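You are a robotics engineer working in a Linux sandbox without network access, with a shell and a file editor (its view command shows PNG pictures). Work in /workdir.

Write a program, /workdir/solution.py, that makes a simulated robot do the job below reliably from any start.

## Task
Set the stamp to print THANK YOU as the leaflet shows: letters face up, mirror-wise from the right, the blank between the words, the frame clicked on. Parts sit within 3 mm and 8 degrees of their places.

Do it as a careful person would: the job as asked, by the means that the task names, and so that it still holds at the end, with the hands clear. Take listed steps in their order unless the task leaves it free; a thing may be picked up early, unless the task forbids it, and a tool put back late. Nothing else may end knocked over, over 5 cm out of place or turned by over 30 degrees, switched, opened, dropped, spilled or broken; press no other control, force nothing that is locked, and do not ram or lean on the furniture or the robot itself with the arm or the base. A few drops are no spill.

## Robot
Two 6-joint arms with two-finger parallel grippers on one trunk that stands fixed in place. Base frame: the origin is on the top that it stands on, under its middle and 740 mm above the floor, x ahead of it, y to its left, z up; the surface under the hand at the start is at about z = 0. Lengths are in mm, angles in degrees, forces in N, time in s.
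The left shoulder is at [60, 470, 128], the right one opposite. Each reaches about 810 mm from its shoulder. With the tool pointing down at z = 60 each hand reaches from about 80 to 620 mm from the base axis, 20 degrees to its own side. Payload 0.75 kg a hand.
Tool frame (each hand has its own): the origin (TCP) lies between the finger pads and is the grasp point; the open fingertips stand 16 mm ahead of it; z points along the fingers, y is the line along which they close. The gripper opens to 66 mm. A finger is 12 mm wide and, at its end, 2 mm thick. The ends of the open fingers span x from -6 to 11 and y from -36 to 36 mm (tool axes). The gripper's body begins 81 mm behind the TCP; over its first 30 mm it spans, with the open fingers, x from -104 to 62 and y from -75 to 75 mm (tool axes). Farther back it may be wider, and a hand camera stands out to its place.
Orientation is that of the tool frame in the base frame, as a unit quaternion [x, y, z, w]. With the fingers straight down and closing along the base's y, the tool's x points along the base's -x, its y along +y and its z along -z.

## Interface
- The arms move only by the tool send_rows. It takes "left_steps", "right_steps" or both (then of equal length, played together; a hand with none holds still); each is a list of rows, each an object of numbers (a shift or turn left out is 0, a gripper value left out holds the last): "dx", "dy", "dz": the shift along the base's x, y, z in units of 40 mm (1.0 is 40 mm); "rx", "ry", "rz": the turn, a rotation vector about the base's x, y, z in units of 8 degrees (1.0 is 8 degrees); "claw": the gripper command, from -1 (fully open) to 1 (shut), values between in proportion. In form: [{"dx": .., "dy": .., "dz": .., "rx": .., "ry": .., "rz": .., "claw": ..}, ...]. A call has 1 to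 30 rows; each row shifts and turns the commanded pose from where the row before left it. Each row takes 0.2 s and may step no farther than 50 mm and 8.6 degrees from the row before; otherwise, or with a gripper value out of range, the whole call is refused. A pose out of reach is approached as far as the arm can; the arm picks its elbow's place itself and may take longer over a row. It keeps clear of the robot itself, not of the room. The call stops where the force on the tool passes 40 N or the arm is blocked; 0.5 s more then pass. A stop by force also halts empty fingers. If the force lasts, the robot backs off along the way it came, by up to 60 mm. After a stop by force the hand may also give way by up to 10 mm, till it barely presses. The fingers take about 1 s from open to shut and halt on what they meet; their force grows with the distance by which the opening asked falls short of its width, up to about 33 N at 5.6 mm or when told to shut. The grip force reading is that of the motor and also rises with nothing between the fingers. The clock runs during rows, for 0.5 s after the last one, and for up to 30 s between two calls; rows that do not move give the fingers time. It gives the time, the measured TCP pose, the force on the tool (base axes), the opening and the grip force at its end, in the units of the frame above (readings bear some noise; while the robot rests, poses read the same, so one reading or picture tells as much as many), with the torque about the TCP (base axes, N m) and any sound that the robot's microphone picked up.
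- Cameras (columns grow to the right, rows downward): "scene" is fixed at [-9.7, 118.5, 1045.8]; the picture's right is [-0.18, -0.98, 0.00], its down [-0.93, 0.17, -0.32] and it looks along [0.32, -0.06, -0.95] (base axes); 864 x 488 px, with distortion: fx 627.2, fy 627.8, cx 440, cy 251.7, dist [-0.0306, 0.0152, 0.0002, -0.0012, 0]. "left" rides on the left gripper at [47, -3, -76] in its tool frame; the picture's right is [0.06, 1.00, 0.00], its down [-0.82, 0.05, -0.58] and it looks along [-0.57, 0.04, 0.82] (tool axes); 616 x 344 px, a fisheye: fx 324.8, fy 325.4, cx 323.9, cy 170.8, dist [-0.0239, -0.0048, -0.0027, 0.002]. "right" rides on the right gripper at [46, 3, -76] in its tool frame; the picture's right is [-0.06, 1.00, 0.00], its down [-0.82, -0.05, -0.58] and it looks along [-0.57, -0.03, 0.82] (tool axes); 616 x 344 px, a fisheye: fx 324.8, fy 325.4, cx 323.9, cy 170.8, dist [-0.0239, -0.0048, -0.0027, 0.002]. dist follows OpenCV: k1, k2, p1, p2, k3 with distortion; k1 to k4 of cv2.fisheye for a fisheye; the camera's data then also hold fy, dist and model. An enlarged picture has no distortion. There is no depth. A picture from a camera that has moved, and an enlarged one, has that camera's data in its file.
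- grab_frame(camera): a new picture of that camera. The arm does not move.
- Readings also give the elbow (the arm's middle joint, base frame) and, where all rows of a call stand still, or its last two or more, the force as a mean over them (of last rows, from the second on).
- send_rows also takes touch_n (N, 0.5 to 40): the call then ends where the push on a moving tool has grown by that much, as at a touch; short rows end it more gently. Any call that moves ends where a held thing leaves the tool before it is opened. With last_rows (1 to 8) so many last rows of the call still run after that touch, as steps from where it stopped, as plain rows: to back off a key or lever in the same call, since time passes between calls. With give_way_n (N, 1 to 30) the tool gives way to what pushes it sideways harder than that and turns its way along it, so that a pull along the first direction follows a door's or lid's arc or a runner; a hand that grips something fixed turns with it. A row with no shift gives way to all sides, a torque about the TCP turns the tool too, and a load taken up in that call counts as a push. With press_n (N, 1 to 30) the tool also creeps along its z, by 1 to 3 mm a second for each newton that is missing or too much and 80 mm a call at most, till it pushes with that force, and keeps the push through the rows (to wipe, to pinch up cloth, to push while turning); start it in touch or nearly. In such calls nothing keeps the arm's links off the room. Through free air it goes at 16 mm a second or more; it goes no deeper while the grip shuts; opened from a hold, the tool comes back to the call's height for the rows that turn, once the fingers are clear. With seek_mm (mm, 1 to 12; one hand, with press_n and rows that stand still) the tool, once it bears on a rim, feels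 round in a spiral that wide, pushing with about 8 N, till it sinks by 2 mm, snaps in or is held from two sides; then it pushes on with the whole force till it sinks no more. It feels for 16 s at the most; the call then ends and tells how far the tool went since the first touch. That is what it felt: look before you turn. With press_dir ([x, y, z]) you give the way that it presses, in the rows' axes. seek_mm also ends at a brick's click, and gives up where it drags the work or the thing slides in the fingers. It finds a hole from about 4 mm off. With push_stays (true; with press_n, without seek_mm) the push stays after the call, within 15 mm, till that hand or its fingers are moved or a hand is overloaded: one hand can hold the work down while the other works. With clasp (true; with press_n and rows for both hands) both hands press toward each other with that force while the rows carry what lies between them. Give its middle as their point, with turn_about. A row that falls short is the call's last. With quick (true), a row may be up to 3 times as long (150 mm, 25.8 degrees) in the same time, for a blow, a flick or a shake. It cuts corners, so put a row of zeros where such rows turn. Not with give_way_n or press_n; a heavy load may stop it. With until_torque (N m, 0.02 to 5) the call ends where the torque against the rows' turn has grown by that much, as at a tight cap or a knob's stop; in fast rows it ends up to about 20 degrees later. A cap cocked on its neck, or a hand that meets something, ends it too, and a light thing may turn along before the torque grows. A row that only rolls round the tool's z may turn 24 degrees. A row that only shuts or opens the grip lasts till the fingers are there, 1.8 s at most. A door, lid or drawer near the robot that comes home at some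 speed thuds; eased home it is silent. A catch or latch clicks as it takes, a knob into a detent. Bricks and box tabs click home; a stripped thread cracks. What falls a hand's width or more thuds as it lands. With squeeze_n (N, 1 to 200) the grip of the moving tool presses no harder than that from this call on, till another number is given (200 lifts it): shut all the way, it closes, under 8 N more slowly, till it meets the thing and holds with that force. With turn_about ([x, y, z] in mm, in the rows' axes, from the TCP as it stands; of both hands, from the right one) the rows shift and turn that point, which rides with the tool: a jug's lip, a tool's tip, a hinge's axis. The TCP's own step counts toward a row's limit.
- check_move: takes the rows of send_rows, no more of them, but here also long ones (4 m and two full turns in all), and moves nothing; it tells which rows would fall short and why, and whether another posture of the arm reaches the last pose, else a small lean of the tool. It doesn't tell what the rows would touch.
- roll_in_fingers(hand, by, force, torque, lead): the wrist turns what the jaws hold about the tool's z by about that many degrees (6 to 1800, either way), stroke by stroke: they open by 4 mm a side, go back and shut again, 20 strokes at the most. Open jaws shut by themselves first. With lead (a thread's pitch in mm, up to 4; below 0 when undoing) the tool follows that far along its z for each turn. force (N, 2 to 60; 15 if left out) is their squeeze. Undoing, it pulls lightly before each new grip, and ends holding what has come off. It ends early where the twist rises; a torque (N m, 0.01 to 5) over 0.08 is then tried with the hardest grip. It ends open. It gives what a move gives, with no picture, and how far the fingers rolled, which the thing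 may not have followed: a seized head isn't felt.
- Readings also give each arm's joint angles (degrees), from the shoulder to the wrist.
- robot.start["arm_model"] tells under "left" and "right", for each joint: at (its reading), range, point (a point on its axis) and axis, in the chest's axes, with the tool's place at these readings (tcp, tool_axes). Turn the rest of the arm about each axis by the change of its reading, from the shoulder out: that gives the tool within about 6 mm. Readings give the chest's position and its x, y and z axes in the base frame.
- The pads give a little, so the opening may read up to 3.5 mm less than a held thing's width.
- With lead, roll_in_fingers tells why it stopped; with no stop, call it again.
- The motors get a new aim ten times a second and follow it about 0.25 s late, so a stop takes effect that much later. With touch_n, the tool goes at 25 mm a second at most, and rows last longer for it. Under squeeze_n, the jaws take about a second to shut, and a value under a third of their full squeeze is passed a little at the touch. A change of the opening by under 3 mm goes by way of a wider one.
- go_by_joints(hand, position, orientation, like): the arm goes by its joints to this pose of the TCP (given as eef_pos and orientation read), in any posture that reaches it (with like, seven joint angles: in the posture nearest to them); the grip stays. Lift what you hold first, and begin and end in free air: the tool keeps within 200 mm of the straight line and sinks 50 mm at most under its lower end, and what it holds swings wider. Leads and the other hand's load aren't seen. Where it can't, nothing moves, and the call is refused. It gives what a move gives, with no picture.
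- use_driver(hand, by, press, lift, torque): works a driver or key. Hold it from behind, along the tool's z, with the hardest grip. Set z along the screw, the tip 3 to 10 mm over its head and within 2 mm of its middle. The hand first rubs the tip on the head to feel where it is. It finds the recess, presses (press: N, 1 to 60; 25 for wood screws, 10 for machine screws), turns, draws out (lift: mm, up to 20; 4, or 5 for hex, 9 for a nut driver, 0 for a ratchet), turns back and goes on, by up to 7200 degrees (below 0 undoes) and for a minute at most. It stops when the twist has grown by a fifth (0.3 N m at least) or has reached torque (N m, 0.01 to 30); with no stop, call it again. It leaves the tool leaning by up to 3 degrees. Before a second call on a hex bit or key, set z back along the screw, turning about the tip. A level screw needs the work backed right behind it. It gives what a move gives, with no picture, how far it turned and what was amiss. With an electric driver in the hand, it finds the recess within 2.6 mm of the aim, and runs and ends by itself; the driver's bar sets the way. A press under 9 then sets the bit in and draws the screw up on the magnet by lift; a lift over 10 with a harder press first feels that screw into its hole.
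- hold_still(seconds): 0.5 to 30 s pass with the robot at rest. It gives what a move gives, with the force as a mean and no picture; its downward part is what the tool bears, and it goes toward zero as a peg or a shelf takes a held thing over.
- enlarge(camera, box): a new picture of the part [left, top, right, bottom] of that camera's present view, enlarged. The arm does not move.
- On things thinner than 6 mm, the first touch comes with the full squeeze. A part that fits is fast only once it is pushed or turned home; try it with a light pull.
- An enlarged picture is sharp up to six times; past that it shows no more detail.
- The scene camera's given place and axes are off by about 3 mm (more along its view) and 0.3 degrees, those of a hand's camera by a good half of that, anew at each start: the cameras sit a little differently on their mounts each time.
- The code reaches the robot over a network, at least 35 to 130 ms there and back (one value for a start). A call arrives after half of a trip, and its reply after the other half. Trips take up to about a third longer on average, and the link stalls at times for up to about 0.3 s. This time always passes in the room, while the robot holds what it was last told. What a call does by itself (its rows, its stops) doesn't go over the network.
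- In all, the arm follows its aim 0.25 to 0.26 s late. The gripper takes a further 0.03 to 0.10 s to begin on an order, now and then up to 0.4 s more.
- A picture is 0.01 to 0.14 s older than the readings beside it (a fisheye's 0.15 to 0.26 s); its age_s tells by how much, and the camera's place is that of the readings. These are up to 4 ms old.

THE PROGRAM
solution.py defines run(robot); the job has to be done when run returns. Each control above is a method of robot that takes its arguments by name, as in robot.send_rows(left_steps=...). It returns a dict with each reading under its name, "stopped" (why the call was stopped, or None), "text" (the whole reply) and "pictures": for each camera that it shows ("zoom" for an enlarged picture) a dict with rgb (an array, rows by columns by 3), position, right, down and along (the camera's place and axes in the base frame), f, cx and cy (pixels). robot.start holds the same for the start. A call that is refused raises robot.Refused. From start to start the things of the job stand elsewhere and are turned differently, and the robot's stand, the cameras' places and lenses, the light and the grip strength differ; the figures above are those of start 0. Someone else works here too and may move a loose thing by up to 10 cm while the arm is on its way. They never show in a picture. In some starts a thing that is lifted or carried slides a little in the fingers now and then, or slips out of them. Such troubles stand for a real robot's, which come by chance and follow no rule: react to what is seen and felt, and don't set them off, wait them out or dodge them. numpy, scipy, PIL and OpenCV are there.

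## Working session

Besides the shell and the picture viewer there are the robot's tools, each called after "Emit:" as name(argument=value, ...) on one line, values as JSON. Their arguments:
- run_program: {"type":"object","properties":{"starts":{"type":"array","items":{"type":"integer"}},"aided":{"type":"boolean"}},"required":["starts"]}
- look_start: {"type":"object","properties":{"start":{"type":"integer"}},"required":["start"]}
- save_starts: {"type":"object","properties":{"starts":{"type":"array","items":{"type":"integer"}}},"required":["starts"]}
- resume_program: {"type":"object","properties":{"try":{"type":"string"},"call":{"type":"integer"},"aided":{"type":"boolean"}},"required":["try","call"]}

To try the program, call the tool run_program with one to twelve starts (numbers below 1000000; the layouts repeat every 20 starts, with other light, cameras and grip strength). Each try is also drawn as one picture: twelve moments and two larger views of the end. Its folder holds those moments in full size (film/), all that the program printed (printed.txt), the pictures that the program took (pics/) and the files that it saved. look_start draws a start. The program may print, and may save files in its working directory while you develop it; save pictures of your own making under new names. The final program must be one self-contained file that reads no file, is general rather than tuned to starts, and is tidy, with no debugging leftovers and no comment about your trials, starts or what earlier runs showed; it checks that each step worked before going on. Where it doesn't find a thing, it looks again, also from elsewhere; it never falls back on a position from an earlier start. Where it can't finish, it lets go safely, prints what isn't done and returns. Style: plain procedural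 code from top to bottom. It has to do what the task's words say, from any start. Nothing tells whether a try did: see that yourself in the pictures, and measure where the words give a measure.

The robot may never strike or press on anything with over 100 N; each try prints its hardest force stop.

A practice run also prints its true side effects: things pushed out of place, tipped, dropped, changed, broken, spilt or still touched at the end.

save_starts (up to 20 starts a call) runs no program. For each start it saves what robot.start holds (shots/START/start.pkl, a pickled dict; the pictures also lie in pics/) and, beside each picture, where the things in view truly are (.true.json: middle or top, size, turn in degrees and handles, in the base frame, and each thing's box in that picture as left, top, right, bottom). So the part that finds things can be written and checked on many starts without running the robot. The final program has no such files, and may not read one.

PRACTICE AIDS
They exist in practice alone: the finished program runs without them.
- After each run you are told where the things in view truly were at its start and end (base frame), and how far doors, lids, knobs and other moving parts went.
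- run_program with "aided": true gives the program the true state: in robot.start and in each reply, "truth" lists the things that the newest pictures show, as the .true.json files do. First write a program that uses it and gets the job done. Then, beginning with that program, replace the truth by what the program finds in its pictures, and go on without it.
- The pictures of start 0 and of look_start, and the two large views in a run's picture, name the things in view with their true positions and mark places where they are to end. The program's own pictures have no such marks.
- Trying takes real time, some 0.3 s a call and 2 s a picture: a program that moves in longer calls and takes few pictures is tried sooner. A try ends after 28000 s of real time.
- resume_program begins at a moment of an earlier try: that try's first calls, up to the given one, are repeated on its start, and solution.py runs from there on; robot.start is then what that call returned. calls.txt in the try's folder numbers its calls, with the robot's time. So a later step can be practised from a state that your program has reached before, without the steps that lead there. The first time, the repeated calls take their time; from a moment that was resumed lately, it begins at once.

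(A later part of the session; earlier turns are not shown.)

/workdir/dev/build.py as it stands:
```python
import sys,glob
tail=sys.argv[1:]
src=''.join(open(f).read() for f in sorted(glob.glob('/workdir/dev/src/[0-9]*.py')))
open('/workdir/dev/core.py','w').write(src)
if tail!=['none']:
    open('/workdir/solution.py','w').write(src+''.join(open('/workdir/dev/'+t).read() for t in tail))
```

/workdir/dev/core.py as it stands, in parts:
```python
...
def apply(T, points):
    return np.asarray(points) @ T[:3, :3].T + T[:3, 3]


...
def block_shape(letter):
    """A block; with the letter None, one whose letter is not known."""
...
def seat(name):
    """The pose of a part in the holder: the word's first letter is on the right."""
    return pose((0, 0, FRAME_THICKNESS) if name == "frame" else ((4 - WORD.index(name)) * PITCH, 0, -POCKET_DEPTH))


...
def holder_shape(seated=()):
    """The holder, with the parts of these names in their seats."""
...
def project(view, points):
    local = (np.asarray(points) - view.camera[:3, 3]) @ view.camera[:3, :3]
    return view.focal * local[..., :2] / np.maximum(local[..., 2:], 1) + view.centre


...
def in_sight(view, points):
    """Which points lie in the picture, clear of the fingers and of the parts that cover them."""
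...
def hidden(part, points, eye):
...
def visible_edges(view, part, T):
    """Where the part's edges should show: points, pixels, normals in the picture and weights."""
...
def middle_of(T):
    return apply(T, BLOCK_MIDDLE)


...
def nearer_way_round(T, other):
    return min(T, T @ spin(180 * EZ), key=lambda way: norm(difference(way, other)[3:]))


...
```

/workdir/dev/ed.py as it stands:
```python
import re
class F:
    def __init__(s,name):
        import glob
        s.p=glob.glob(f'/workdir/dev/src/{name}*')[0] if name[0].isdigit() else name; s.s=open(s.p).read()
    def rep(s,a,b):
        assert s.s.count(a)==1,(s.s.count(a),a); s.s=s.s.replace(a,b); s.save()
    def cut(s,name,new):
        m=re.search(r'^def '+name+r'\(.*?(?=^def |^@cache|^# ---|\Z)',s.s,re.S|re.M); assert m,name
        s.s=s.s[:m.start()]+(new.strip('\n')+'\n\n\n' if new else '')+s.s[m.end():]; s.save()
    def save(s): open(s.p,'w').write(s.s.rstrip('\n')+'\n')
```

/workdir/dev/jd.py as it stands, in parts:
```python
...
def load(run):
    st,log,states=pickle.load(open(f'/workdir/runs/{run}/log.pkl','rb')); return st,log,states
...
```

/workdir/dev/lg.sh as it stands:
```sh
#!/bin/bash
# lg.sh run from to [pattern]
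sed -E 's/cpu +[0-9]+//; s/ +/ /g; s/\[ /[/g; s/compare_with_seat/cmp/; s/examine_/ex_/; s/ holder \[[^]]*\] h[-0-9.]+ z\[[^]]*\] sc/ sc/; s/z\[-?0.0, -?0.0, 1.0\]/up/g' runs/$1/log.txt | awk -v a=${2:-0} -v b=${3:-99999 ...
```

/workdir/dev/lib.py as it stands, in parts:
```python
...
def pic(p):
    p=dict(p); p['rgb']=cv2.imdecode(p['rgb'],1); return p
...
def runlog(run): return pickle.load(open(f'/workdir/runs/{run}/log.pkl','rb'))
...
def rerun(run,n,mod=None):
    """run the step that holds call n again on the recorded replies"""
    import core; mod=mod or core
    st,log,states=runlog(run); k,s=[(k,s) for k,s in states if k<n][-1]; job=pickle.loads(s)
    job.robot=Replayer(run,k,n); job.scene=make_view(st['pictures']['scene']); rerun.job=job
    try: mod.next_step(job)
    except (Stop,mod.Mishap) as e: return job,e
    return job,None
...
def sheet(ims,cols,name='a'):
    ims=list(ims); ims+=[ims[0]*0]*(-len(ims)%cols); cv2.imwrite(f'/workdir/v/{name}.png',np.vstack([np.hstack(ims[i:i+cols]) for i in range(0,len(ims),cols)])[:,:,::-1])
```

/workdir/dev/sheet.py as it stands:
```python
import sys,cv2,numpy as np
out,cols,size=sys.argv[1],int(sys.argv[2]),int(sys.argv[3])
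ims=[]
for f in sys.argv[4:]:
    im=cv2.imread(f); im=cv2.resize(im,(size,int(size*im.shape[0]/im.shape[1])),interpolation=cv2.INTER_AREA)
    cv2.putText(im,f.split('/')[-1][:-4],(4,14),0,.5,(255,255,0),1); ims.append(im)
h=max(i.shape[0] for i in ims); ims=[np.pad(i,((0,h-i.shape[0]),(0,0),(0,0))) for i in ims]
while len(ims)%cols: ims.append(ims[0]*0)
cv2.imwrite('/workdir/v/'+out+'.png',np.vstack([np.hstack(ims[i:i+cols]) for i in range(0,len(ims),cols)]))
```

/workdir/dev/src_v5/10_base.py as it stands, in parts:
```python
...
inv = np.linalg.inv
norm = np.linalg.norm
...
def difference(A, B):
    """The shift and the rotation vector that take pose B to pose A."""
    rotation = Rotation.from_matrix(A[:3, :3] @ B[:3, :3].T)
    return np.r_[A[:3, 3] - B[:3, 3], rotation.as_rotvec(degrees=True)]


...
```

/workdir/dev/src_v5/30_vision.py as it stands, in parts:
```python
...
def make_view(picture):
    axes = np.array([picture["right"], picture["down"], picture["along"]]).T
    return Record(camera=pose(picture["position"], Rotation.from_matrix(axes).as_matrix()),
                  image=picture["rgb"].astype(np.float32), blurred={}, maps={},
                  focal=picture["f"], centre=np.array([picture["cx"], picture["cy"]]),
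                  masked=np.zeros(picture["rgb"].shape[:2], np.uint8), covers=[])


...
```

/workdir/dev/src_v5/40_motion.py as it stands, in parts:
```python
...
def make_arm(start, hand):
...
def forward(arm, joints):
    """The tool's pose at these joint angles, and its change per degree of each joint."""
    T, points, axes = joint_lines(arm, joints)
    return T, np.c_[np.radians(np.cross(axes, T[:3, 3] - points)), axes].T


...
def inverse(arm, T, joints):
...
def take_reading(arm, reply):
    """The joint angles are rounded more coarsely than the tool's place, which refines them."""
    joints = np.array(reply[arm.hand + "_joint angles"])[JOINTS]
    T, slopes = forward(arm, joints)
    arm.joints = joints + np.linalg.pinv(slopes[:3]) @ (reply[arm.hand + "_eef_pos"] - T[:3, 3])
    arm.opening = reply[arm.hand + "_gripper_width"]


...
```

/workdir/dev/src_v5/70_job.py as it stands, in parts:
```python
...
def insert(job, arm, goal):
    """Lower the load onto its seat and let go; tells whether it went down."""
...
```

```bash
cd /workdir; export OMP_NUM_THREADS=1 OPENBLAS_NUM_THREADS=1; python dev/build.py none; cat > dev/m1.py <<'E'
from lib import *
np.set_printoptions(precision=2,suppress=True,linewidth=200)
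for run in ['013_start32','013_start28','013_start33','013_start37']:
    st,log,states=runlog(run)
    for hand in ('left','right'):
        arm=make_arm(st,hand); rows=[]
        for n,(name,kw,r) in enumerate(log):
            if name=='enlarge' and kw['camera']==hand:
                last=[x for nm,k,x in log[:n] if hand+'_eef_pos' in x][-1]
                take_reading(arm,last); A=forward(arm,arm.joints)[0]
                cam=make_view(pic(r['pictures']['zoom'])).camera
                Bp=cam@inv(arm.given_mount)
                rows.append((n+1,difference(Bp,A), hand+'_eef_pos' in r, r['pictures']['zoom'].get('age_s')))
        print(run,hand,len(rows))
        D=np.array([x[1] for x in rows])
        if len(D): print(' mean',D.mean(0),'sd',D.std(0))
        if run=='013_start32' and hand=='left':
            for x in rows[:30]: print(x)
print(log[20][2].keys())
E
python dev/m1.py
```

```text
013_start32 left 67
 mean [ 0.01  0.92 -0.2   0.06 -0.01 -0.04] sd [0.84 0.61 0.2  0.03 0.05 0.04]
(2, array([-0.34,  0.14, -0.41,  0.  ,  0.05,  0.01]), False, 0.211)
(27, array([-0.63,  0.26, -0.28,  0.06,  0.05, -0.1 ]), False, 0.19)
(29, array([-0.28, -0.18, -0.07,  0.07,  0.01, -0.06]), False, 0.218)
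(34, array([ 0.99,  1.68, -0.26,  0.04, -0.05, -0.07]), False, 0.189)
(36, array([ 0.86,  1.74, -0.12,  0.05, -0.05, -0.03]), False, 0.2)
(38, array([ 1.07,  1.68, -0.2 ,  0.03, -0.07, -0.11]), False, 0.194)
(40, array([ 0.97,  1.59, -0.15, -0.  , -0.07, -0.07]), False, 0.195)
(42, array([ 0.97,  1.62, -0.13,  0.02, -0.06, -0.08]), False, 0.212)
(44, array([ 0.89,  1.68, -0.36,  0.03, -0.04,  0.02]), False, 0.206)
(46, array([ 0.95,  1.34, -0.12,  0.06, -0.03, -0.02]), False, 0.217)
(48, array([ 0.82,  1.41, -0.11,  0.02, -0.05, -0.05]), False, 0.204)
(50, array([ 0.87,  1.45, -0.21,  0.04, -0.  , -0.07]), False, 0.199)
(52, array([ 1.  ,  1.36, -0.01,  0.  , -0.08, -0.05]), False, 0.189)
(54, array([ 0.9 ,  1.46, -0.16,  0.06, -0.08, -0.08]), False, 0.19)
(58, array([ 1.16,  1.33, -0.2 ,  0.05, -0.05, -0.03]), False, 0.219)
(61, array([ 0.18,  0.09, -0.18,  0.01,  0.03, -0.02]), False, 0.208)
(66, array([ 0.78,  1.86, -0.36,  0.06, -0.07, -0.02]), False, 0.188)
(68, array([ 1.17,  1.59, -0.32,  0.06, -0.1 , -0.08]), False, 0.189)
(70, array([ 0.77,  1.52, -0.17,  0.05, -0.07, -0.1 ]), False, 0.193)
(72, array([ 0.87,  1.47, -0.26,  0.04, -0.05, -0.1 ]), False, 0.21)
(74, array([ 0.74,  1.51, -0.05,  0.05, -0.08, -0.07]), False, 0.191)
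(76, array([ 0.94,  1.36, -0.06,  0.1 , -0.09, -0.1 ]), False, 0.218)
(78, array([ 1.05,  1.76, -0.28,  0.06, -0.04, -0.03]), False, 0.212)
(80, array([ 0.82,  2.29, -0.61,  0.13, -0.08, -0.05]), False, 0.213)
(82, array([ 0.84,  2.1 , -0.84,  0.1 , -0.03,  0.03]), False, 0.207)
(84, array([ 0.94,  1.41,  0.13,  0.03, -0.09, -0.04]), False, 0.201)
(86, array([ 1.03,  1.69, -0.11,  0.08, -0.05, -0.05]), False, 0.215)
(88, array([ 0.94,  1.61, -0.04,  0.03, -0.06, -0.07]), False, 0.189)
(90, array([ 1.13,  1.5 , -0.01,  0.02, -0.1 , -0.08]), False, 0.193)
(92, array([ 0.82,  1.66, -0.32,  0.06, -0.09, -0.05]), False, 0.194)
013_start32 right 35
 mean [ 0.4   0.25  0.01  0.05 -0.01 -0.03] sd [0.51 0.43 0.17 0.04 0.04 0.04]
013_start28 left 35
 mean [-0.9   0.39 -0.15  0.09 -0.01 -0.05] sd [0.49 0.29 0.18 0.05 0.04 0.04]
013_start28 right 37
 mean [ 0.02  0.42 -0.1   0.05 -0.04 -0.01] sd [0.28 0.31 0.14 0.04 0.03 0.04]
013_start33 left 10
 mean [-0.51 -0.28  0.18 -0.04  0.01 -0.03] sd [0.58 0.54 0.15 0.03 0.04 0.03]
013_start33 right 85
 mean [-0.52  0.41  0.28 -0.01  0.02  0.03] sd [0.44 0.45 0.2  0.04 0.03 0.04]
013_start37 left 41
 mean [-0.44 -0.43  0.18 -0.07  0.05 -0.  ] sd [0.55 0.82 0.46 0.12 0.07 0.04]
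013_start37 right 47
 mean [-0.38  0.06 -0.07 -0.06  0.04  0.01] sd [0.18 0.31 0.2  0.08 0.04 0.04]
dict_keys(['stopped', 'text', '4.61 times; it has an f, cx and cy of its own', 'truth', 'pictures'])
```

```bash
cd /workdir; export OMP_NUM_THREADS=1 OPENBLAS_NUM_THREADS=1; cat > dev/m2.py <<'E'
from lib import *
np.set_printoptions(precision=2,suppress=True,linewidth=200)
for run in ['013_start32','013_start28','013_start33','013_start37','013_start29']:
    st,log,states=runlog(run)
    for hand in ('left','right'):
        arm=make_arm(st,hand); A=[];y=[]
        for n,(name,kw,r) in enumerate(log):
            if name=='enlarge' and kw['camera']==hand:
                last=[x for nm,k,x in log[:n] if hand+'_eef_pos' in x][-1]
                take_reading(arm,last); T=forward(arm,arm.joints)[0]
                A.append(np.c_[T[:3,:3],np.eye(3)[:,:2]]); y.append(np.array(r['pictures']['zoom']['position'])-T[:3,3])
        A=np.vstack(A); y=np.hstack(y)
        x=np.linalg.lstsq(A,y,rcond=None)[0]; x1=np.linalg.lstsq(A[:,:3],y,rcond=None)[0]
        e=(A@x-y).reshape(-1,3); e1=(A[:,:3]@x1-y).reshape(-1,3)
        print(run,hand,'both',x,'mad',np.median(abs(e),0)*1.48,'| mount only',x1,'mad',np.median(abs(e1),0)*1.48,'given',arm.given_mount[:3,3], 'p95',np.percentile(norm(e,axis=1),95))
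print(log[2][2]['text'])
E
python dev/m2.py
```

```text
013_start32 left both [ 46.47  -2.76 -75.34   0.05   0.93] mad [0.16 0.17 0.15] | mount only [ 46.53  -2.67 -75.37] mad [0.17 1.32 0.15] given [ 46.34  -1.83 -75.49] p95 0.5499942073884924
013_start32 right both [ 46.48   2.77 -74.75   0.44   0.17] mad [0.18 0.14 0.11] | mount only [ 46.43   2.8  -74.76] mad [0.66 0.3  0.11] given [ 45.9   2.8 -74.7] p95 0.4124607268278036
013_start28 left both [ 46.5   -2.77 -75.55  -0.56   0.42] mad [0.14 0.15 0.16] | mount only [ 46.43  -3.17 -75.58] mad [0.49 0.31 0.18] given [ 47.09  -2.56 -75.7 ] p95 0.4513706285279677
013_start28 right both [ 46.43   2.8  -75.05   0.03   0.34] mad [0.18 0.17 0.15] | mount only [ 46.48   2.76 -75.04] mad [0.21 0.47 0.15] given [ 46.52   3.14 -75.12] p95 0.4719354918001188
013_start33 left both [ 46.4   -2.81 -75.5   -0.77  -0.2 ] mad [0.21 0.2  0.08] | mount only [ 46.65  -2.97 -75.51] mad [0.96 0.23 0.11] given [ 47.15  -2.97 -75.36] p95 0.3263615514663018
013_start33 right both [ 46.45   2.78 -74.95  -0.4    0.33] mad [0.17 0.12 0.16] | mount only [ 46.38   2.71 -74.98] mad [0.57 0.48 0.18] given [ 46.77   3.26 -74.65] p95 0.5935119983667745
013_start37 left both [ 46.48  -2.81 -75.56  -0.55  -0.26] mad [0.16 0.15 0.2 ] | mount only [ 46.47  -2.95 -75.45] mad [0.74 0.31 0.23] given [ 47.25  -3.25 -75.57] p95 0.43041030259979185
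013_start37 right both [ 46.45   2.85 -75.04  -0.33   0.15] mad [0.09 0.15 0.17] | mount only [ 46.5    2.86 -75.04] mad [0.49 0.27 0.16] given [ 46.62   2.96 -75.17] p95 0.42192750749692753
013_start29 left both [ 46.51  -2.76 -75.55  -0.33  -0.56] mad [0.18 0.19 0.15] | mount only [ 46.61  -2.76 -75.5 ] mad [0.47 0.84 0.14] given [ 46.48  -3.57 -75.59] p95 0.4624232427018976
013_start29 right both [ 46.53   2.84 -75.04  -0.35  -0.13] mad [0.16 0.17 0.17] | mount only [ 46.59   2.96 -75.06] mad [0.42 0.24 0.17] given [ 46.71   2.87 -75.16] p95 0.4691467349827481
time_s: 3.8
left_eef_pos: [281.3, 489.7, 254.7]
left_orientation: [0.001, 1.0, 0.0, -0.006]
left_wrist_force: [3.3, -0.2, 2.0]
left_torque: [0.01, -0.05, 0.05]
left_gripper_width: 65.9
left_grip_force: 0.1
left_joint angles: [-5.0, -25.2, 0.0, 109.5, -0.1, 96.5, -5.2]
left_elbow: [-12.9, 464.0, 425.0]
right_eef_pos: [282.2, -488.8, 254.9]
right_orientation: [0.0, 1.0, 0.0, -0.009]
right_wrist_force: [3.5, 0.8, 3.4]
right_torque: [0.0, 0.06, -0.06]
right_gripper_width: 65.9
right_grip_force: 0.0
right_joint angles: [-4.8, -24.8, 0.0, 109.2, 0.0, 96.7, -4.8]
right_elbow: [-11.9, -464.1, 425.1]
chest position: [-0.0, -0.0, 128.1]
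chest axes: [[1.0, -0.0001, 0.0], [0.0001, 1.0, 0.0], [0.0, 0.0, 1.0]]
```

```bash
cd /workdir; export OMP_NUM_THREADS=1 OPENBLAS_NUM_THREADS=1; python - <<'E'
import sys; sys.path.insert(0,'dev')
from ed import F
f=F('40')
f.rep("    arm.mount = arm.given_mount = inv(","    arm.mount = inv(")
f.rep("    arm.joints = inverse(arm, view.camera @ inv(arm.given_mount), arm.joints)\n","")
E
grep -n "move_on blank" runs/013_start3[379]/log.txt | cut -c1-80; bash dev/lg.sh 013_start37 140 200 'cmp|insert|grasp|plan_move'
```

```text
runs/013_start33/log.txt:135:[144  294.0s cpu   89] move_on blank [141.5 226.6  
runs/013_start33/log.txt:139:[149  314.7s cpu   96] move_on blank [153.2 252.3  
runs/013_start33/log.txt:161:[170  332.6s cpu  159] move_on blank [173.5 288.3  
runs/013_start33/log.txt:171:[179  414.8s cpu  165] move_on blank [181.7  34.7  
runs/013_start37/log.txt:120:[136  268.5s cpu   81] move_on blank [344.  338.4  
runs/013_start37/log.txt:169:[194  354.9s cpu   93] move_on blank [181.7 173.3  
runs/013_start39/log.txt:157:[187  398.2s cpu  139] move_on blank [336.6 326.   
runs/013_start39/log.txt:177:[211  472.5s cpu  168] move_on blank [408.4 295.2  
runs/013_start39/log.txt:187:[221  507.8s cpu  177] move_on blank [147.2   0.   
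runs/013_start39/log.txt:209:[244  552.8s cpu  182] move_on blank [ 147.2 -138.7
runs/013_start39/log.txt:213:[246  555.8s cpu  184] move_on blank [ 148.7 -125.1
[143 285.3s ] = grasp True open 13.9 held [-1.7 0.1 -0.2 -0.1 -0.4 -0. ]
[145 290.3s ] = cmp W err [-3.1 2.2 32.3 -0.8 0.7 -0.1] held [0.3 -0.2 0.2 0.6 -0.3 0.1] sc [0.81, 0.82, 0.82]
[147 293.2s ] = cmp err [0.9 -0.2 17.8 0. -0.5 -0.1] held [0.4 -0.1 -0.2 0.7 -0.5 -0.1] sc [0.84, 0.77, 0.77]
[149 295.7s ] = cmp err [1.5 -0.1 18. 0.3 -0.1 -0.4] held [0.3 -0.1 0.2 0.6 -0.3 -0. ] sc [0.83, 0.77, 0.77]
[151 298.3s ] = cmp err [1.4 -0.2 19. 0. -0.6 -0.1] held [0.4 -0.1 -0.3 0.6 -0.6 -0. ] sc [0.82, 0.76, 0.76]
[153 300.8s ] = cmp err [1.4 -0.1 16.8 -0.1 -0.4 0.2] held [0.2 -0.1 0.2 0.8 -0.6 0. ] sc [0.82, 0.76, 0.76]
[155 303.3s ] = cmp err [0.5 -0.2 17.1 0.2 0.2 0.3] held [0.3 -0.1 0.2 0.4 -0.3 -0.2] sc [0.84, 0.75, 0.75]
[157 305.2s ] = cmp err [0.6 -0. 12.4 0.2 -0.2 0.4] held [0.4 -0.1 -0.3 0.4 -0.6 -0.5] sc [0.81, 0.74, 0.74]
[160 308.8s ] = cmp err [1.6 -0.6 16.7 -0. -0. -0.1] held [0.3 -0.1 0.2 0.4 -0.5 -0.4] sc [0.82, 0.75, 0.75]
[162 311.2s ] = cmp err [1.9 0.7 17.6 0.3 -0.2 -0. ] held [0.3 -0.1 0.3 0.4 -0.4 -0. ] sc [0.82, 0.77, 0.77]
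[164 313.8s ] = cmp err [2. -0.1 17.1 0. -0.1 -0.1] held [0.3 -0.1 0.2 0.3 -0.4 0.1] sc [0.82, 0.76, 0.76]
[166 316.3s ] = cmp err [1.1 0.5 17.7 0.1 -0.4 0.3] held [0.3 -0.1 0.2 0.4 -0.4 -0.2] sc [0.82, 0.78, 0.78]
[168 318.2s ] = cmp err [0.7 0.4 12.3 -0. -0.2 0.4] held [0.3 -0.1 -0.1 0.4 -0.4 -0.3] sc [0.83, 0.73, 0.73]
[171 321.7s ] = cmp err [1.5 0.8 16.8 0. 0.4 0.2] held [0.3 -0.1 0.1 0.4 -0.2 -0.3] sc [0.82, 0.77, 0.77]
[173 324.1s ] = cmp err [1.3 -1.1 16.3 0.2 -0.4 0.1] held [0.3 -0. -0. 0.2 -0.5 -0.3] sc [0.83, 0.76, 0.76]
[175 325.9s ] = cmp err [3.8 -0. 12.6 0.5 -1. 0.1] held [0.3 -0. 0.1 0.2 -0.4 -0.4] sc [0.84, 0.73, 0.73]
[178 329.3s ] = cmp err [0.2 0.4 18.5 -0.3 -0.4 -0.4] held [0.3 -0.1 -0.1 0.4 -0.5 -0.2] sc [0.8, 0.78, 0.78]
[180 331.3s ] = cmp err [0.5 0.6 12.2 -0.1 -0.7 -0.3] held [0.4 -0. -0.3 0.3 -0.5 -0.3] sc [0.79, 0.73, 0.73]
[183 334.7s ] = cmp err [1.3 -1.4 16.1 0.4 0.2 0.1] held [0.4 0. 0. -0. -0.2 -0.5] sc [0.84, 0.76, 0.76]
[185 336.6s ] = cmp err [3.7 -0.6 12.6 0.4 -0.6 -0.3] held [0.3 -0. 0. 0.3 -0.4 -0.2] sc [0.83, 0.75, 0.75]
[188 340.1s ] = cmp err [2.3 0.8 17.8 -0.1 -0. -0.4] held [0.3 -0. 0.3 0.3 -0.2 0.1] sc [0.83, 0.79, 0.79]
[188 340.1s ] = insert False
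[194 354.9s ] = plan_move left cost 42 seat True grip [7. 0. 30.4] h180.0 z[-0.41, 0.0, -0.91] tool [181.7 180.3 30.4] h-90.0 z[-0.0, -0.41, -0.91] -> [278.3 -99.3 51.6] h-96.0 z[-0.06, -0.4
[198 365.3s ] = grasp True open 13.9 held [-1. 0.1 0.6 -0.2 0. 0. ]
[200 369.3s ] = cmp W err [4.5 -1. 31.6 -1. -1. -1. ] held [-1.4 0.1 3.3 -0.4 0.9 0.8] sc [0.88, 0.81, 0.81]
```

```bash
cd /workdir; python dev/sheet.py a 3 600 runs/013_start37/o155_cmp.jpg runs/013_start37/o157_cmp.jpg runs/013_start37/o180_cmp.jpg; bash dev/lg.sh 013_start37 136 143; python - <<'E'
import sys; sys.path.insert(0,'dev')
from lib import *
st,log,states=runlog('013_start37')
for n in (145,155,157,168,175,180,185):
    tr={t['name']:t for t in log[n-1][2]['truth']}
    print(n,{k:{a:b for a,b in v.items() if a in('middle','turn','tilt','top','centre','yaw')} for k,v in tr.items() if 'blank' in k or 'holder' in k or 'K' in k})
print(log[156][2]['truth'][0])
E
```

```text
[136 268.5s ] = confirm_seat [-0.4 -0.3 -0.1 0.3 0.5 -0. ] seated ('T', 'H', 'A', 'N', 'K') sc [0.82, 0.82, 0.91]
[136 268.5s ] move_on blank [344. 338.4 0. ] h-7.2 up cl0.72 sc0.80
[136 268.5s ] = plan_move left cost 38 seat True grip [-1.5 0. 32.8] h180.0 z[0.41, 0.0, -0.91] tool [342.5 338.5 32.8] h172.8 z[0.4, -0.05, -0.91] -> [282. -103.4 55.2] h83.9 z[-0.05, -0.41
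[139 276.1s ] = approach [1.5 2.1 1.8]
[140 276.1s ] = ex_block blank [345.9 342.4 0.9] h-7.0 up cl1.00 sc0.67 bias [0.9 1.2 -1.2 -1.6 -0.3 0. ]
[141 281.5s ] = approach [1.4 -4.2 1.5]
[142 283.9s ] = approach [-1.4 -1.1 -0.9]
[143 285.3s ] = grasp True open 13.9 held [-1.7 0.1 -0.2 -0.1 -0.4 -0. ]
145 {'letter holder': {'centre': [269.0, -118.0, 25.0], 'yaw': -96.0, 'tilt': 0}, 'blank spacer block': {'centre': [282.0, -98.0, 68.0], 'yaw': 84.0, 'tilt': 2}}
155 {'letter holder': {'centre': [269.0, -118.0, 25.0], 'yaw': -96.0, 'tilt': 0}, 'blank spacer block': {'centre': [279.0, -102.0, 52.0], 'yaw': 84.0, 'tilt': 1}}
157 {'letter holder': {'centre': [269.0, -118.0, 25.0], 'yaw': -96.0, 'tilt': 0}, 'blank spacer block': {'centre': [279.0, -102.0, 47.0], 'yaw': 84.0, 'tilt': 0}}
168 {'letter holder': {'centre': [269.0, -119.0, 25.0], 'yaw': -96.0, 'tilt': 0}, 'blank spacer block': {'centre': [280.0, -102.0, 48.0], 'yaw': 84.0, 'tilt': 1}}
175 {'letter holder': {'centre': [269.0, -119.0, 25.0], 'yaw': -96.0, 'tilt': 0}, 'blank spacer block': {'centre': [279.0, -105.0, 48.0], 'yaw': 84.0, 'tilt': 1}}
180 {'letter holder': {'centre': [269.0, -119.0, 25.0], 'yaw': -96.0, 'tilt': 0}, 'blank spacer block': {'centre': [280.0, -102.0, 47.0], 'yaw': 84.0, 'tilt': 1}}
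185 {'letter holder': {'centre': [269.0, -119.0, 25.0], 'yaw': -96.0, 'tilt': 0}, 'blank spacer block': {'centre': [278.0, -105.0, 48.0], 'yaw': 84.0, 'tilt': 0}}
{'name': 'letter holder', 'centre': [269.0, -118.0, 25.0], 'size': [216.0, 68.0, 32.0], 'yaw': -96.0, 'tilt': 0, 'foot_top_z': [9.0, 41.0]}
```

View /workdir/v/a.png

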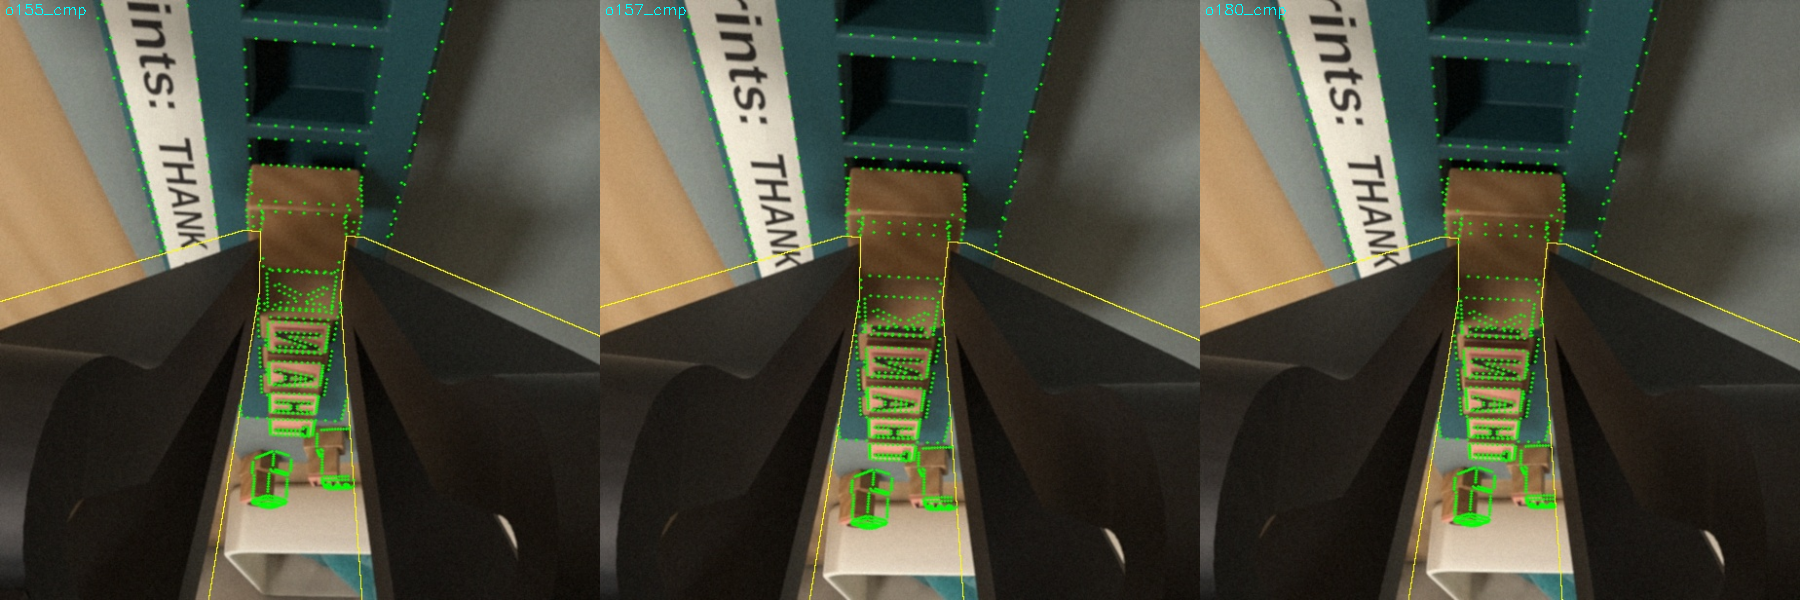

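```bash
cd /workdir; export OMP_NUM_THREADS=1 OPENBLAS_NUM_THREADS=1; cat > dev/m3.py <<'E'
from lib import *
import core
np.set_printoptions(precision=2,suppress=True,linewidth=200)
ims=[]
for run,n in (('013_start37',157),('013_start37',155)):
    hv=core.hand_view; got=[]
    def spy(*a,**k):
        v=hv(*a,**k); got.append(v); return v
    core.hand_view=spy
    job,e=rerun(run,n); core.hand_view=hv
    v=got[-1]; arm=[a for a in job.arms if a.load][0]; T=arm.load.pose
    print(difference(inv(job.holder)@T,nearer_way_round(seat('blank'),inv(job.holder)@T)), apply(inv(job.holder),v.camera[:3,3]))
    c=project(v,middle_of(T)).astype(int)
    im=(255*(v.image/255)**.55).astype(np.uint8)
    x0,y0=c[0]-110,c[1]-110
    im=cv2.resize(im[y0:y0+220,x0:x0+220],None,fx=4,fy=4,interpolation=cv2.INTER_CUBIC); raw=im.copy()
    v.covers=[]
    for part,TT,col in ((block_shape('blank'),T,(0,255,0)),(holder_shape(job.seated),job.holder,(0,255,255))):
        P,px,nn,w=visible_edges(v,part,TT); k=in_sight(v,P)
        if part is not block_shape('blank'): k&=~hidden(block_shape('blank'),apply(inv(T),P),apply(inv(T),v.camera[:3,3]))
        for u in px[k]: cv2.circle(im,(int(((u[0]-x0+.5)*4-.5)*16),int(((u[1]-y0+.5)*4-.5)*16)),30,col,-1,cv2.LINE_AA,4)
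    ims+=[im]
    if n==157: ims+=[raw]
sheet(ims[:2],2)
E
python dev/m3.py
```

```text
[ 0.61 -0.01 12.38  0.15 -0.18  0.41] [-93.08  -1.53  83.37]
[ 0.5  -0.24 17.1   0.16  0.19  0.27] [-93.29  -1.76  88.57]
```

View /workdir/v/a.png

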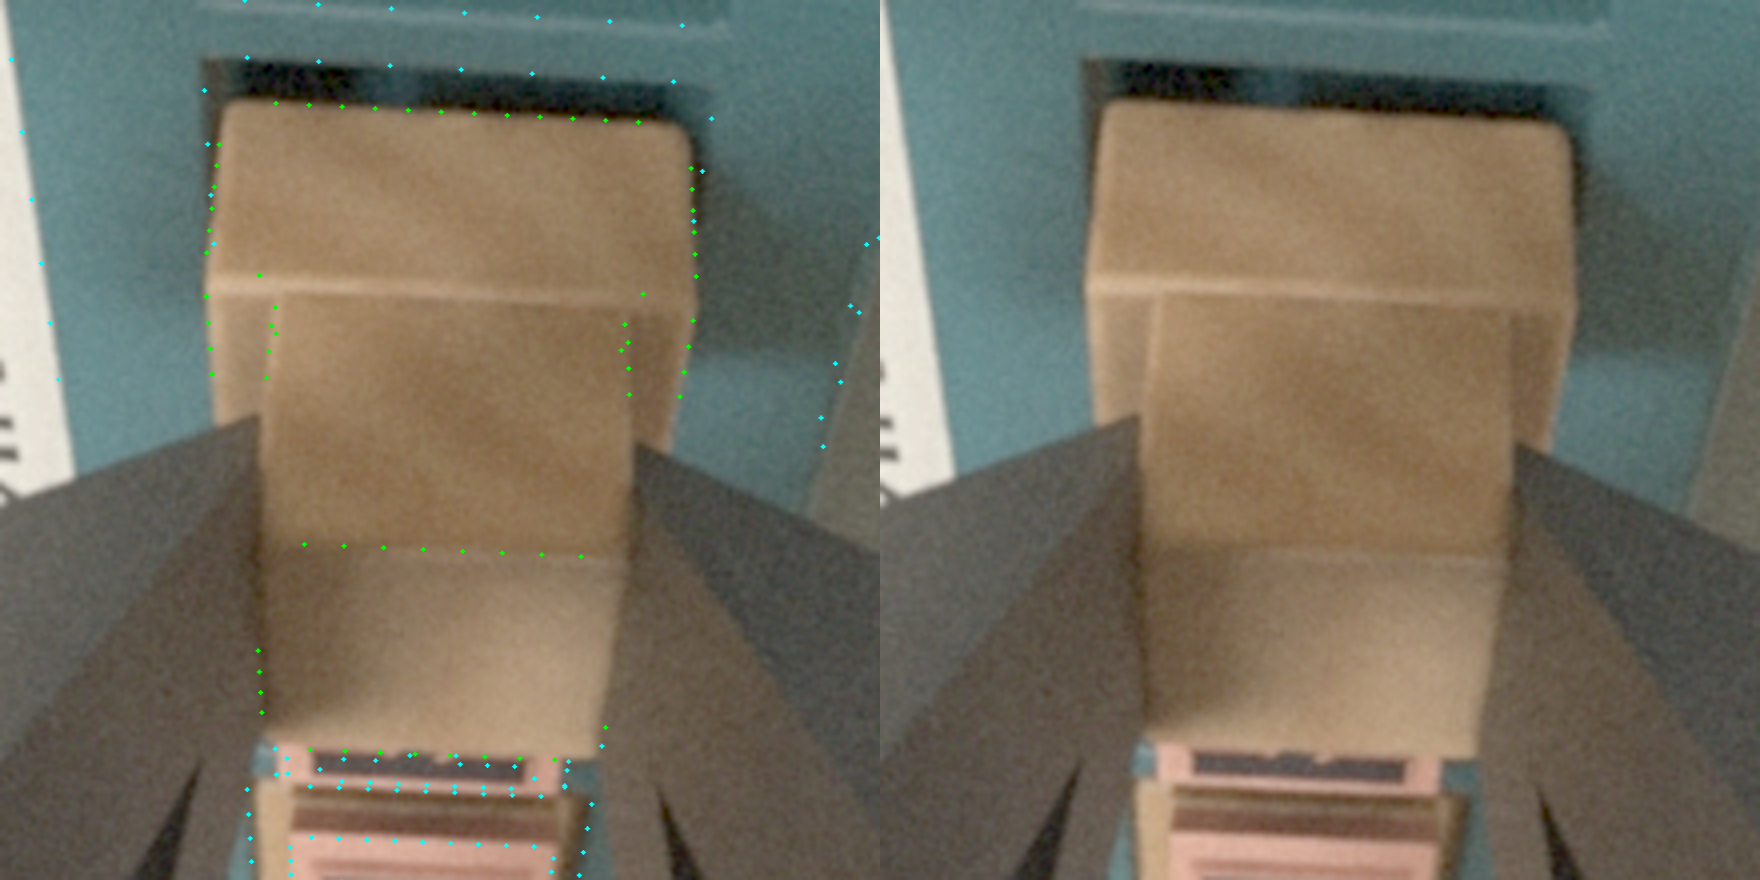

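```bash
cd /workdir; bash dev/lg.sh 013_start29 52 68; bash dev/lg.sh 013_start29 138 175;  python dev/sheet.py a 3 600 runs/013_start29/o061_conf.jpg runs/013_start29/o146_conf.jpg runs/013_start29/o142_cmp.jpg
```

```text
[52 113.4s ] = approach [0.7 0.3 -1.7]
[53 113.4s ] = cmp err [-0.2 1.2 15.1 0.3 -0.5 0.4] held [2.3 0.1 -0.9 0.1 0.5 0.1] sc [0.82, 0.81, 0.81]
[54 115.6s ] = approach [-0.5 0.6 0.4]
[55 115.6s ] = cmp err [0.1 -0.1 16.9 0.1 0.1 -0.1] held [2.3 0.1 -1. -0. 0.5 0.1] sc [0.84, 0.8, 0.8]
[57 117.2s ] = cmp err [-0.3 -0.1 6.2 0.1 0.5 -0. ] held [2.6 0.1 -1.3 -0. 1. 0. ] sc [0.77, 0.73, 0.73]
[60 121.0s ] = insert True
[61 121.0s ] = confirm_seat [-2.9 0.3 7.6 0.8 2. 0.3] seated ('T',) sc [0.79, 0.79, 0.58]
[61 121.0s ] move_on H [288.3 -80.4 32.2] h-90.1 z[-0.01, -0.04, 1.0] cl1.00 sc1.11
[61 121.0s ] = plan_move right cost 11 seat True grip [3. 0. 32.2] h180.0 z[0.0, 0.0, -1.0] tool [288. -84.6 64.2] h89.9 z[0.01, 0.04, -1.0] -> [288.1 -86.4 56.8] h89.6 z[-0.01, 0.0, -1.0]
[64 130.4s ] = approach [0.5 0.9 0.4]
[65 130.4s ] = ex_block H [287.9 -83.7 22.1] h-90.0 z[-0.01, 0.03, 1.0] cl1.00 sc1.12 bias [-0.6 -0.2 0.5 1.3 0.6 2.2]
[65 130.4s ] move_on A [152.5 -88.5 0. ] h119.5 up cl1.00 sc1.13
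[65 130.4s ] = plan_move right cost 10 seat True grip [3. 0. 32.2] h180.0 z[0.0, 0.0, -1.0] tool [151. -85.9 32.2] h-60.5 z[0.0, -0.0, -1.0] -> [288. -67.1 54.9] h90.0 z[-0.0, -0.0, -1.0]
[67 139.5s ] = approach [-0.2 -0.6 0.9]
[68 139.5s ] = ex_block A [151.8 -87.3 -0.4] h119.3 up cl1.00 sc1.18 bias [-0.6 -0.4 0.6 1.1 0.5 2.2]
[138 257.8s ] = cmp err [-13.4 -1.6 16.5 -0.6 30. 0.3] held [-13.4 0.5 -0.8 -0.3 -27.7 -0.1] sc [0.84, 0.71, 0.71]
[139 261.3s ] = approach [0.5 0.6 4.9]
[140 261.3s ] = cmp err [-0.7 0.7 14.6 -0.3 2.8 0.2] held [-17.6 -0. 5.8 -0.4 -30.6 -0.1] sc [0.75, 0.72, 0.72]
[142 263.1s ] = cmp err [1.1 0.2 8.1 0.2 1.7 -0.1] held [-19.8 1.8 11.6 -0.4 -30.1 0.2] sc [0.75, 0.71, 0.71]
[145 267.3s ] = insert True
[146 267.3s ] = confirm_seat [-0.4 0.8 5.2 0.6 0.4 0.1] seated ('T', 'H', 'A', 'N', 'K') sc [0.73, 0.73, 0.32]
[146 267.3s ] move_on blank [286.9 -7.3 29.1] h-90.4 z[-0.01, -0.0, 1.0] cl1.00 sc0.88
[146 267.3s ] = plan_move right cost 12 seat True grip [3. 0. 32.2] h180.0 z[0.0, 0.0, -1.0] tool [286.7 -10.5 61.3] h89.6 z[0.01, 0.0, -1.0] -> [286.3 -4.6 56.1] h-90.5 z[-0.01, -0.0, -1.0]
[149 276.9s ] = approach [0.7 -0.2 0.8]
[150 276.9s ] = ex_block blank [279.9 0.3 23.2] h-72.7 z[-0.01, -0.01, 1.0] cl1.00 sc0.95 bias [-0.6 -0.4 0.6 1.1 0.5 2.2]
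[150 276.9s ] move_on blank [279.9 0.3 23.2] h-72.7 z[-0.01, -0.01, 1.0] cl1.00 sc0.95
[150 276.9s ] = plan_move right cost 14 seat True grip [3. 0. 32.2] h180.0 z[0.0, 0.0, -1.0] tool [280.4 -2.7 55.4] h107.3 z[0.01, 0.01, -1.0] -> [288.4 -12. 55.4] h89.9 z[0.01, -0.01, -1.0]
[151 281.3s ] = approach [-0.7 0.3 -1.1]
[152 281.3s ] = ex_block blank [280.9 -0.4 23.1] h-72.4 z[-0.04, 0.02, 1.0] cl1.00 sc0.94 bias [-0.6 -0.4 0.6 1.1 0.5 2.2]
[153 287.1s ] = approach [-0.1 -0.5 0.7]
[156 290.9s ] = grasp False open 25.8 held 
[156 290.9s ] move_on blank [280.9 -0.4 23.1] h-72.4 z[-0.04, 0.02, 1.0] cl1.00 sc0.94
[156 290.9s ] = plan_move right cost 16 seat True grip [-3. 0. 32.2] h-0.0 z[0.0, 0.0, -1.0] tool [278.7 3.1 55.2] h-72.4 z[0.04, -0.02, -1.0] -> [288.9 -5.8 55.7] h-90.1 z[0.0, -0.01, -1.0]
[158 298.8s ] = approach [-0.4 -0.8 -0.2]
[159 298.8s ] = ex_block None [284.2 -17.5 42.3] h41.3 z[-0.29, 0.96, -0.0] cl0.00 sc0.92 bias [-0.6 -0.4 0.6 1.1 0.5 2.2]
[159 298.8s ] move_on None [284.2 -17.5 42.3] h41.3 z[-0.29, 0.96, -0.0] cl0.00 sc0.92
[159 298.8s ] = plan_move left cost 77 seat False grip [11.1 -0. 32.9] h-0.0 z[-0.87, 0.0, -0.5] tool [274.6 14. 53.2] h-72.6 z[0.14, -0.48, -0.86] -> [147.2 7.3 36.7] h90.0 z[-0.0, -0.69, -
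[162 313.8s ] = approach [-1.9 2.4 -0.2]
[163 313.8s ] = ex_block None [282.1 -18.1 44.2] h-68.0 z[-0.29, 0.96, 0.01] cl0.00 sc0.93 bias [-0.6 -0.5 0.6 2.2 -0.3 1.8]
[164 319.0s ] = approach [1.1 -1.3 -0.8]
[165 320.4s ] = grasp True open 13.8 held [-1. 0.2 -1.4 -0.1 0. 0.4]
[165 320.4s ] set_down [147.2 0. 0. ] h90.0 up
[167 328.8s ] = approach [0.2 1.5 -2. ]
[169 330.8s ] = approach [1.1 -1.5 3.8]
[171 333.4s ] move_on None [147.2 0. 0. ] h90.0 up cl0.00 sc0.93
[171 333.4s ] = plan_move left cost 4 seat False grip [-3. 0. 32.2] h-0.0 z[0.0, 0.0, -1.0] tool [147.2 -3. 32.2] h90.0 z[0.0, 0.0, -1.0] -> [351.3 171.8 41.2] h30.0 z[0.0, 0.0, -1.0]
[172 343.1s ] = approach [-0.2 1.9 -3.3]
[173 343.1s ] = ex_block blank [149.4 4.2 0.8] h93.5 up cl1.00 sc0.81 bias [-0.4 -0.1 0.2 2.3 -0.3 2. ]
[173 343.1s ] move_on blank [149.4 4.2 0.8] h93.5 up cl1.00 sc0.81
[173 343.1s ] = plan_move right cost 9 seat True grip [3. 0. 32.2] h180.0 z[0.0, 0.0, -1.0] tool [149.2 7.4 33. ] h-86.5 z[-0.0, -0.0, -1.0] -> [286.1 -5.5 56.8] h-90.5 z[0.01, -0.0, -1.0]
```

View /workdir/v/a.png

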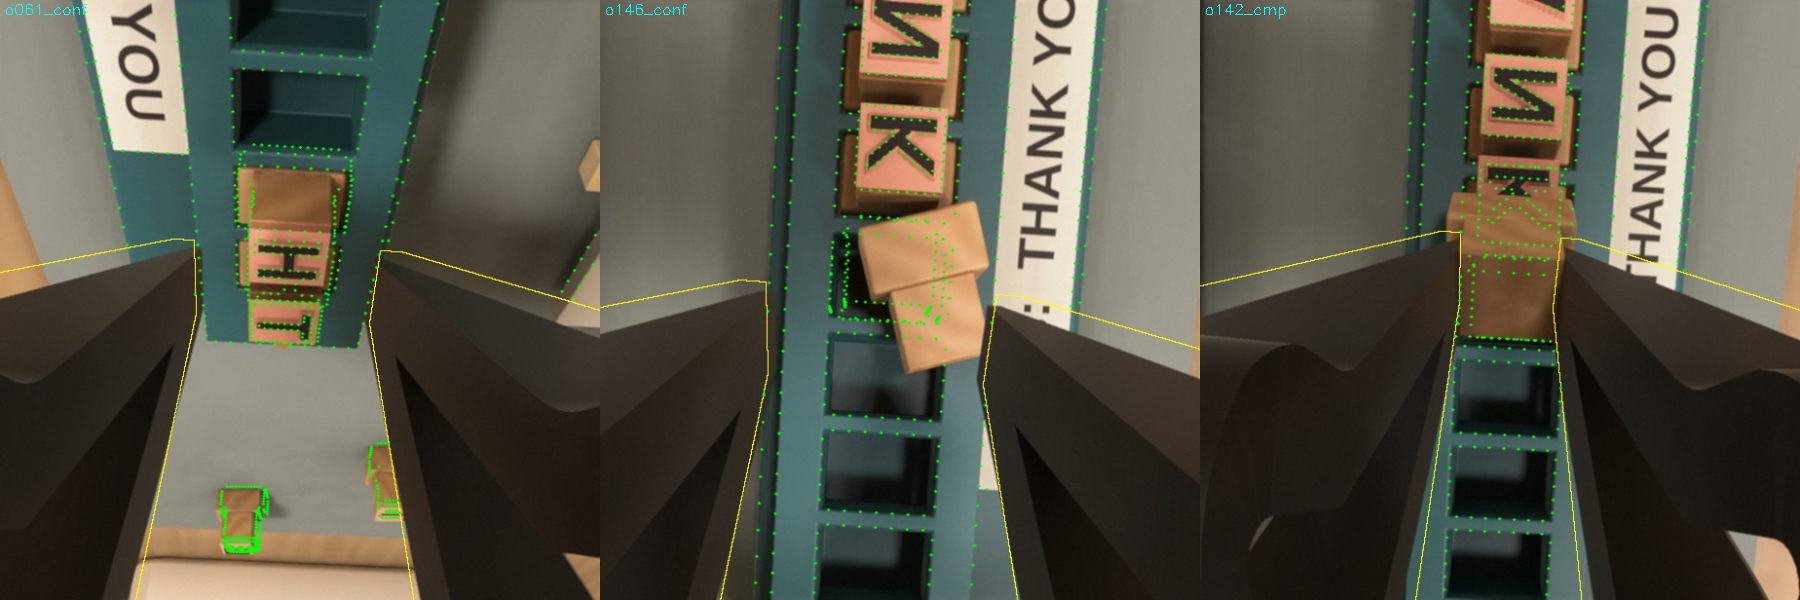

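```bash
cd /workdir; bash dev/lg.sh 013_start29 120 138; ls runs/013_start29/o1[23]*; python dev/sheet.py a 3 600 runs/013_start29/o13[2468]_cmp.jpg runs/013_start29/o140_cmp.jpg runs/013_start29/o130_cmp.jpg; python - <<'E'
import sys; sys.path.insert(0,'dev')
from lib import *
st,log,states=runlog('013_start29')
for n in (130,132,134,136,138,140,142,146):
    tr={t['name']:t for t in log[n-1][2].get('truth',[])}
    print(n,{k:{a:b for a,b in v.items() if a in('middle','turn','tilt','top','centre','yaw')} for k,v in tr.items() if 'blank' in k or 'holder' in k or 'K' in k})
E
```

```text
[120 223.9s ] = insert True
[121 223.9s ] = confirm_seat [-0. -0.4 0.1 -0. 0.3 -0. ] seated ('T', 'H', 'A', 'N', 'K') sc [0.8, 0.8, 0.93]
[121 223.9s ] move_on blank [411.6 316.8 0. ] h54.0 up cl0.60 sc0.85
[121 223.9s ] = plan_move left cost 10 seat True grip [-3. 0. 32.2] h-0.0 z[0.0, 0.0, -1.0] tool [409.9 314.4 32.2] h54.0 z[0.0, 0.0, -1.0] -> [288.6 -4.7 56.1] h-90.0 z[0.0, -0.01, -1.0]
[124 234.2s ] = approach [0.5 -0.3 -0.2]
[125 234.2s ] = ex_block blank [411.8 315.2 -0.4] h53.1 up cl1.00 sc0.88 bias [-0.6 -0.5 0.6 2.2 -0.3 1.8]
[126 237.9s ] = approach [1.2 -0.5 1.1]
[127 239.3s ] = grasp True open 13.8 held [-0.2 0.1 1.1 -0.1 0.2 0. ]
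[129 248.1s ] = approach [0.2 0.1 0.6]
[130 248.1s ] = cmp W err [2.5 -0.2 40. 0.8 -1. 0.5] held [1.2 0. -0.7 0.1 0.6 -0.1] sc [0.89, 0.8, 0.79]
[131 250.7s ] = approach [-0.1 0.8 -0.4]
[132 250.7s ] = cmp err [-0.7 -0.9 14.9 -0.3 -0.5 0.4] held [1. -0.1 -0.1 1.3 1.2 -0.2] sc [0.77, 0.74, 0.74]
[133 253.0s ] = approach [-0.1 0.8 -0.3]
[134 253.0s ] = cmp err [-0.3 -1.6 14.9 -0.7 0.3 -0.2] held [0.9 0. 0.3 0.9 1.3 -0.1] sc [0.74, 0.74, 0.74]
[135 255.4s ] = approach [1. 0.3 -0.7]
[136 255.4s ] = cmp err [2. -0.4 17. -0.2 -1.5 -0.5] held [1.7 0.1 -0.3 -0.2 2.4 0.2] sc [0.84, 0.75, 0.75]
[137 257.8s ] = approach [-0. -1.1 -0.4]
[138 257.8s ] = cmp err [-13.4 -1.6 16.5 -0.6 30. 0.3] held [-13.4 0.5 -0.8 -0.3 -27.7 -0.1] sc [0.84, 0.71, 0.71]
runs/013_start29/o121_conf.jpg
runs/013_start29/o125_exam.jpg
runs/013_start29/o130_cmp.jpg
runs/013_start29/o132_cmp.jpg
runs/013_start29/o134_cmp.jpg
runs/013_start29/o136_cmp.jpg
runs/013_start29/o138_cmp.jpg
130 {'letter holder': {'centre': [282.0, -25.0, 25.0], 'yaw': -90.0, 'tilt': 0}, 'blank spacer block': {'centre': [290.0, -8.0, 75.0], 'yaw': -90.0, 'tilt': 1}}
132 {'letter holder': {'centre': [282.0, -25.0, 25.0], 'yaw': -90.0, 'tilt': 0}, 'blank spacer block': {'centre': [289.0, -6.0, 51.0], 'yaw': -90.0, 'tilt': 1}}
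134 {'letter holder': {'centre': [282.0, -25.0, 25.0], 'yaw': -90.0, 'tilt': 0}, 'blank spacer block': {'centre': [288.0, -7.0, 52.0], 'yaw': -90.0, 'tilt': 1}}
136 {'letter holder': {'centre': [282.0, -25.0, 25.0], 'yaw': -90.0, 'tilt': 0}, 'blank spacer block': {'centre': [290.0, -7.0, 53.0], 'yaw': -90.0, 'tilt': 0}}
138 {'letter holder': {'centre': [282.0, -25.0, 25.0], 'yaw': -90.0, 'tilt': 0}, 'blank spacer block': {'centre': [289.0, -8.0, 51.0], 'yaw': -90.0, 'tilt': 2}}
140 {'letter holder': {'centre': [282.0, -25.0, 25.0], 'yaw': -90.0, 'tilt': 0}, 'blank spacer block': {'centre': [290.0, -13.0, 63.0], 'yaw': -90.0, 'tilt': 28}}
142 {'letter holder': {'centre': [282.0, -25.0, 25.0], 'yaw': -90.0, 'tilt': 0}, 'blank spacer block': {'centre': [292.0, -14.0, 63.0], 'yaw': -90.0, 'tilt': 29}}
146 {'letter holder': {'centre': [282.0, -26.0, 25.0], 'yaw': -90.0, 'tilt': 0}, 'blank spacer block': {'centre': [283.0, -4.0, 42.0], 'yaw': -6.0, 'tilt': 90}}
```

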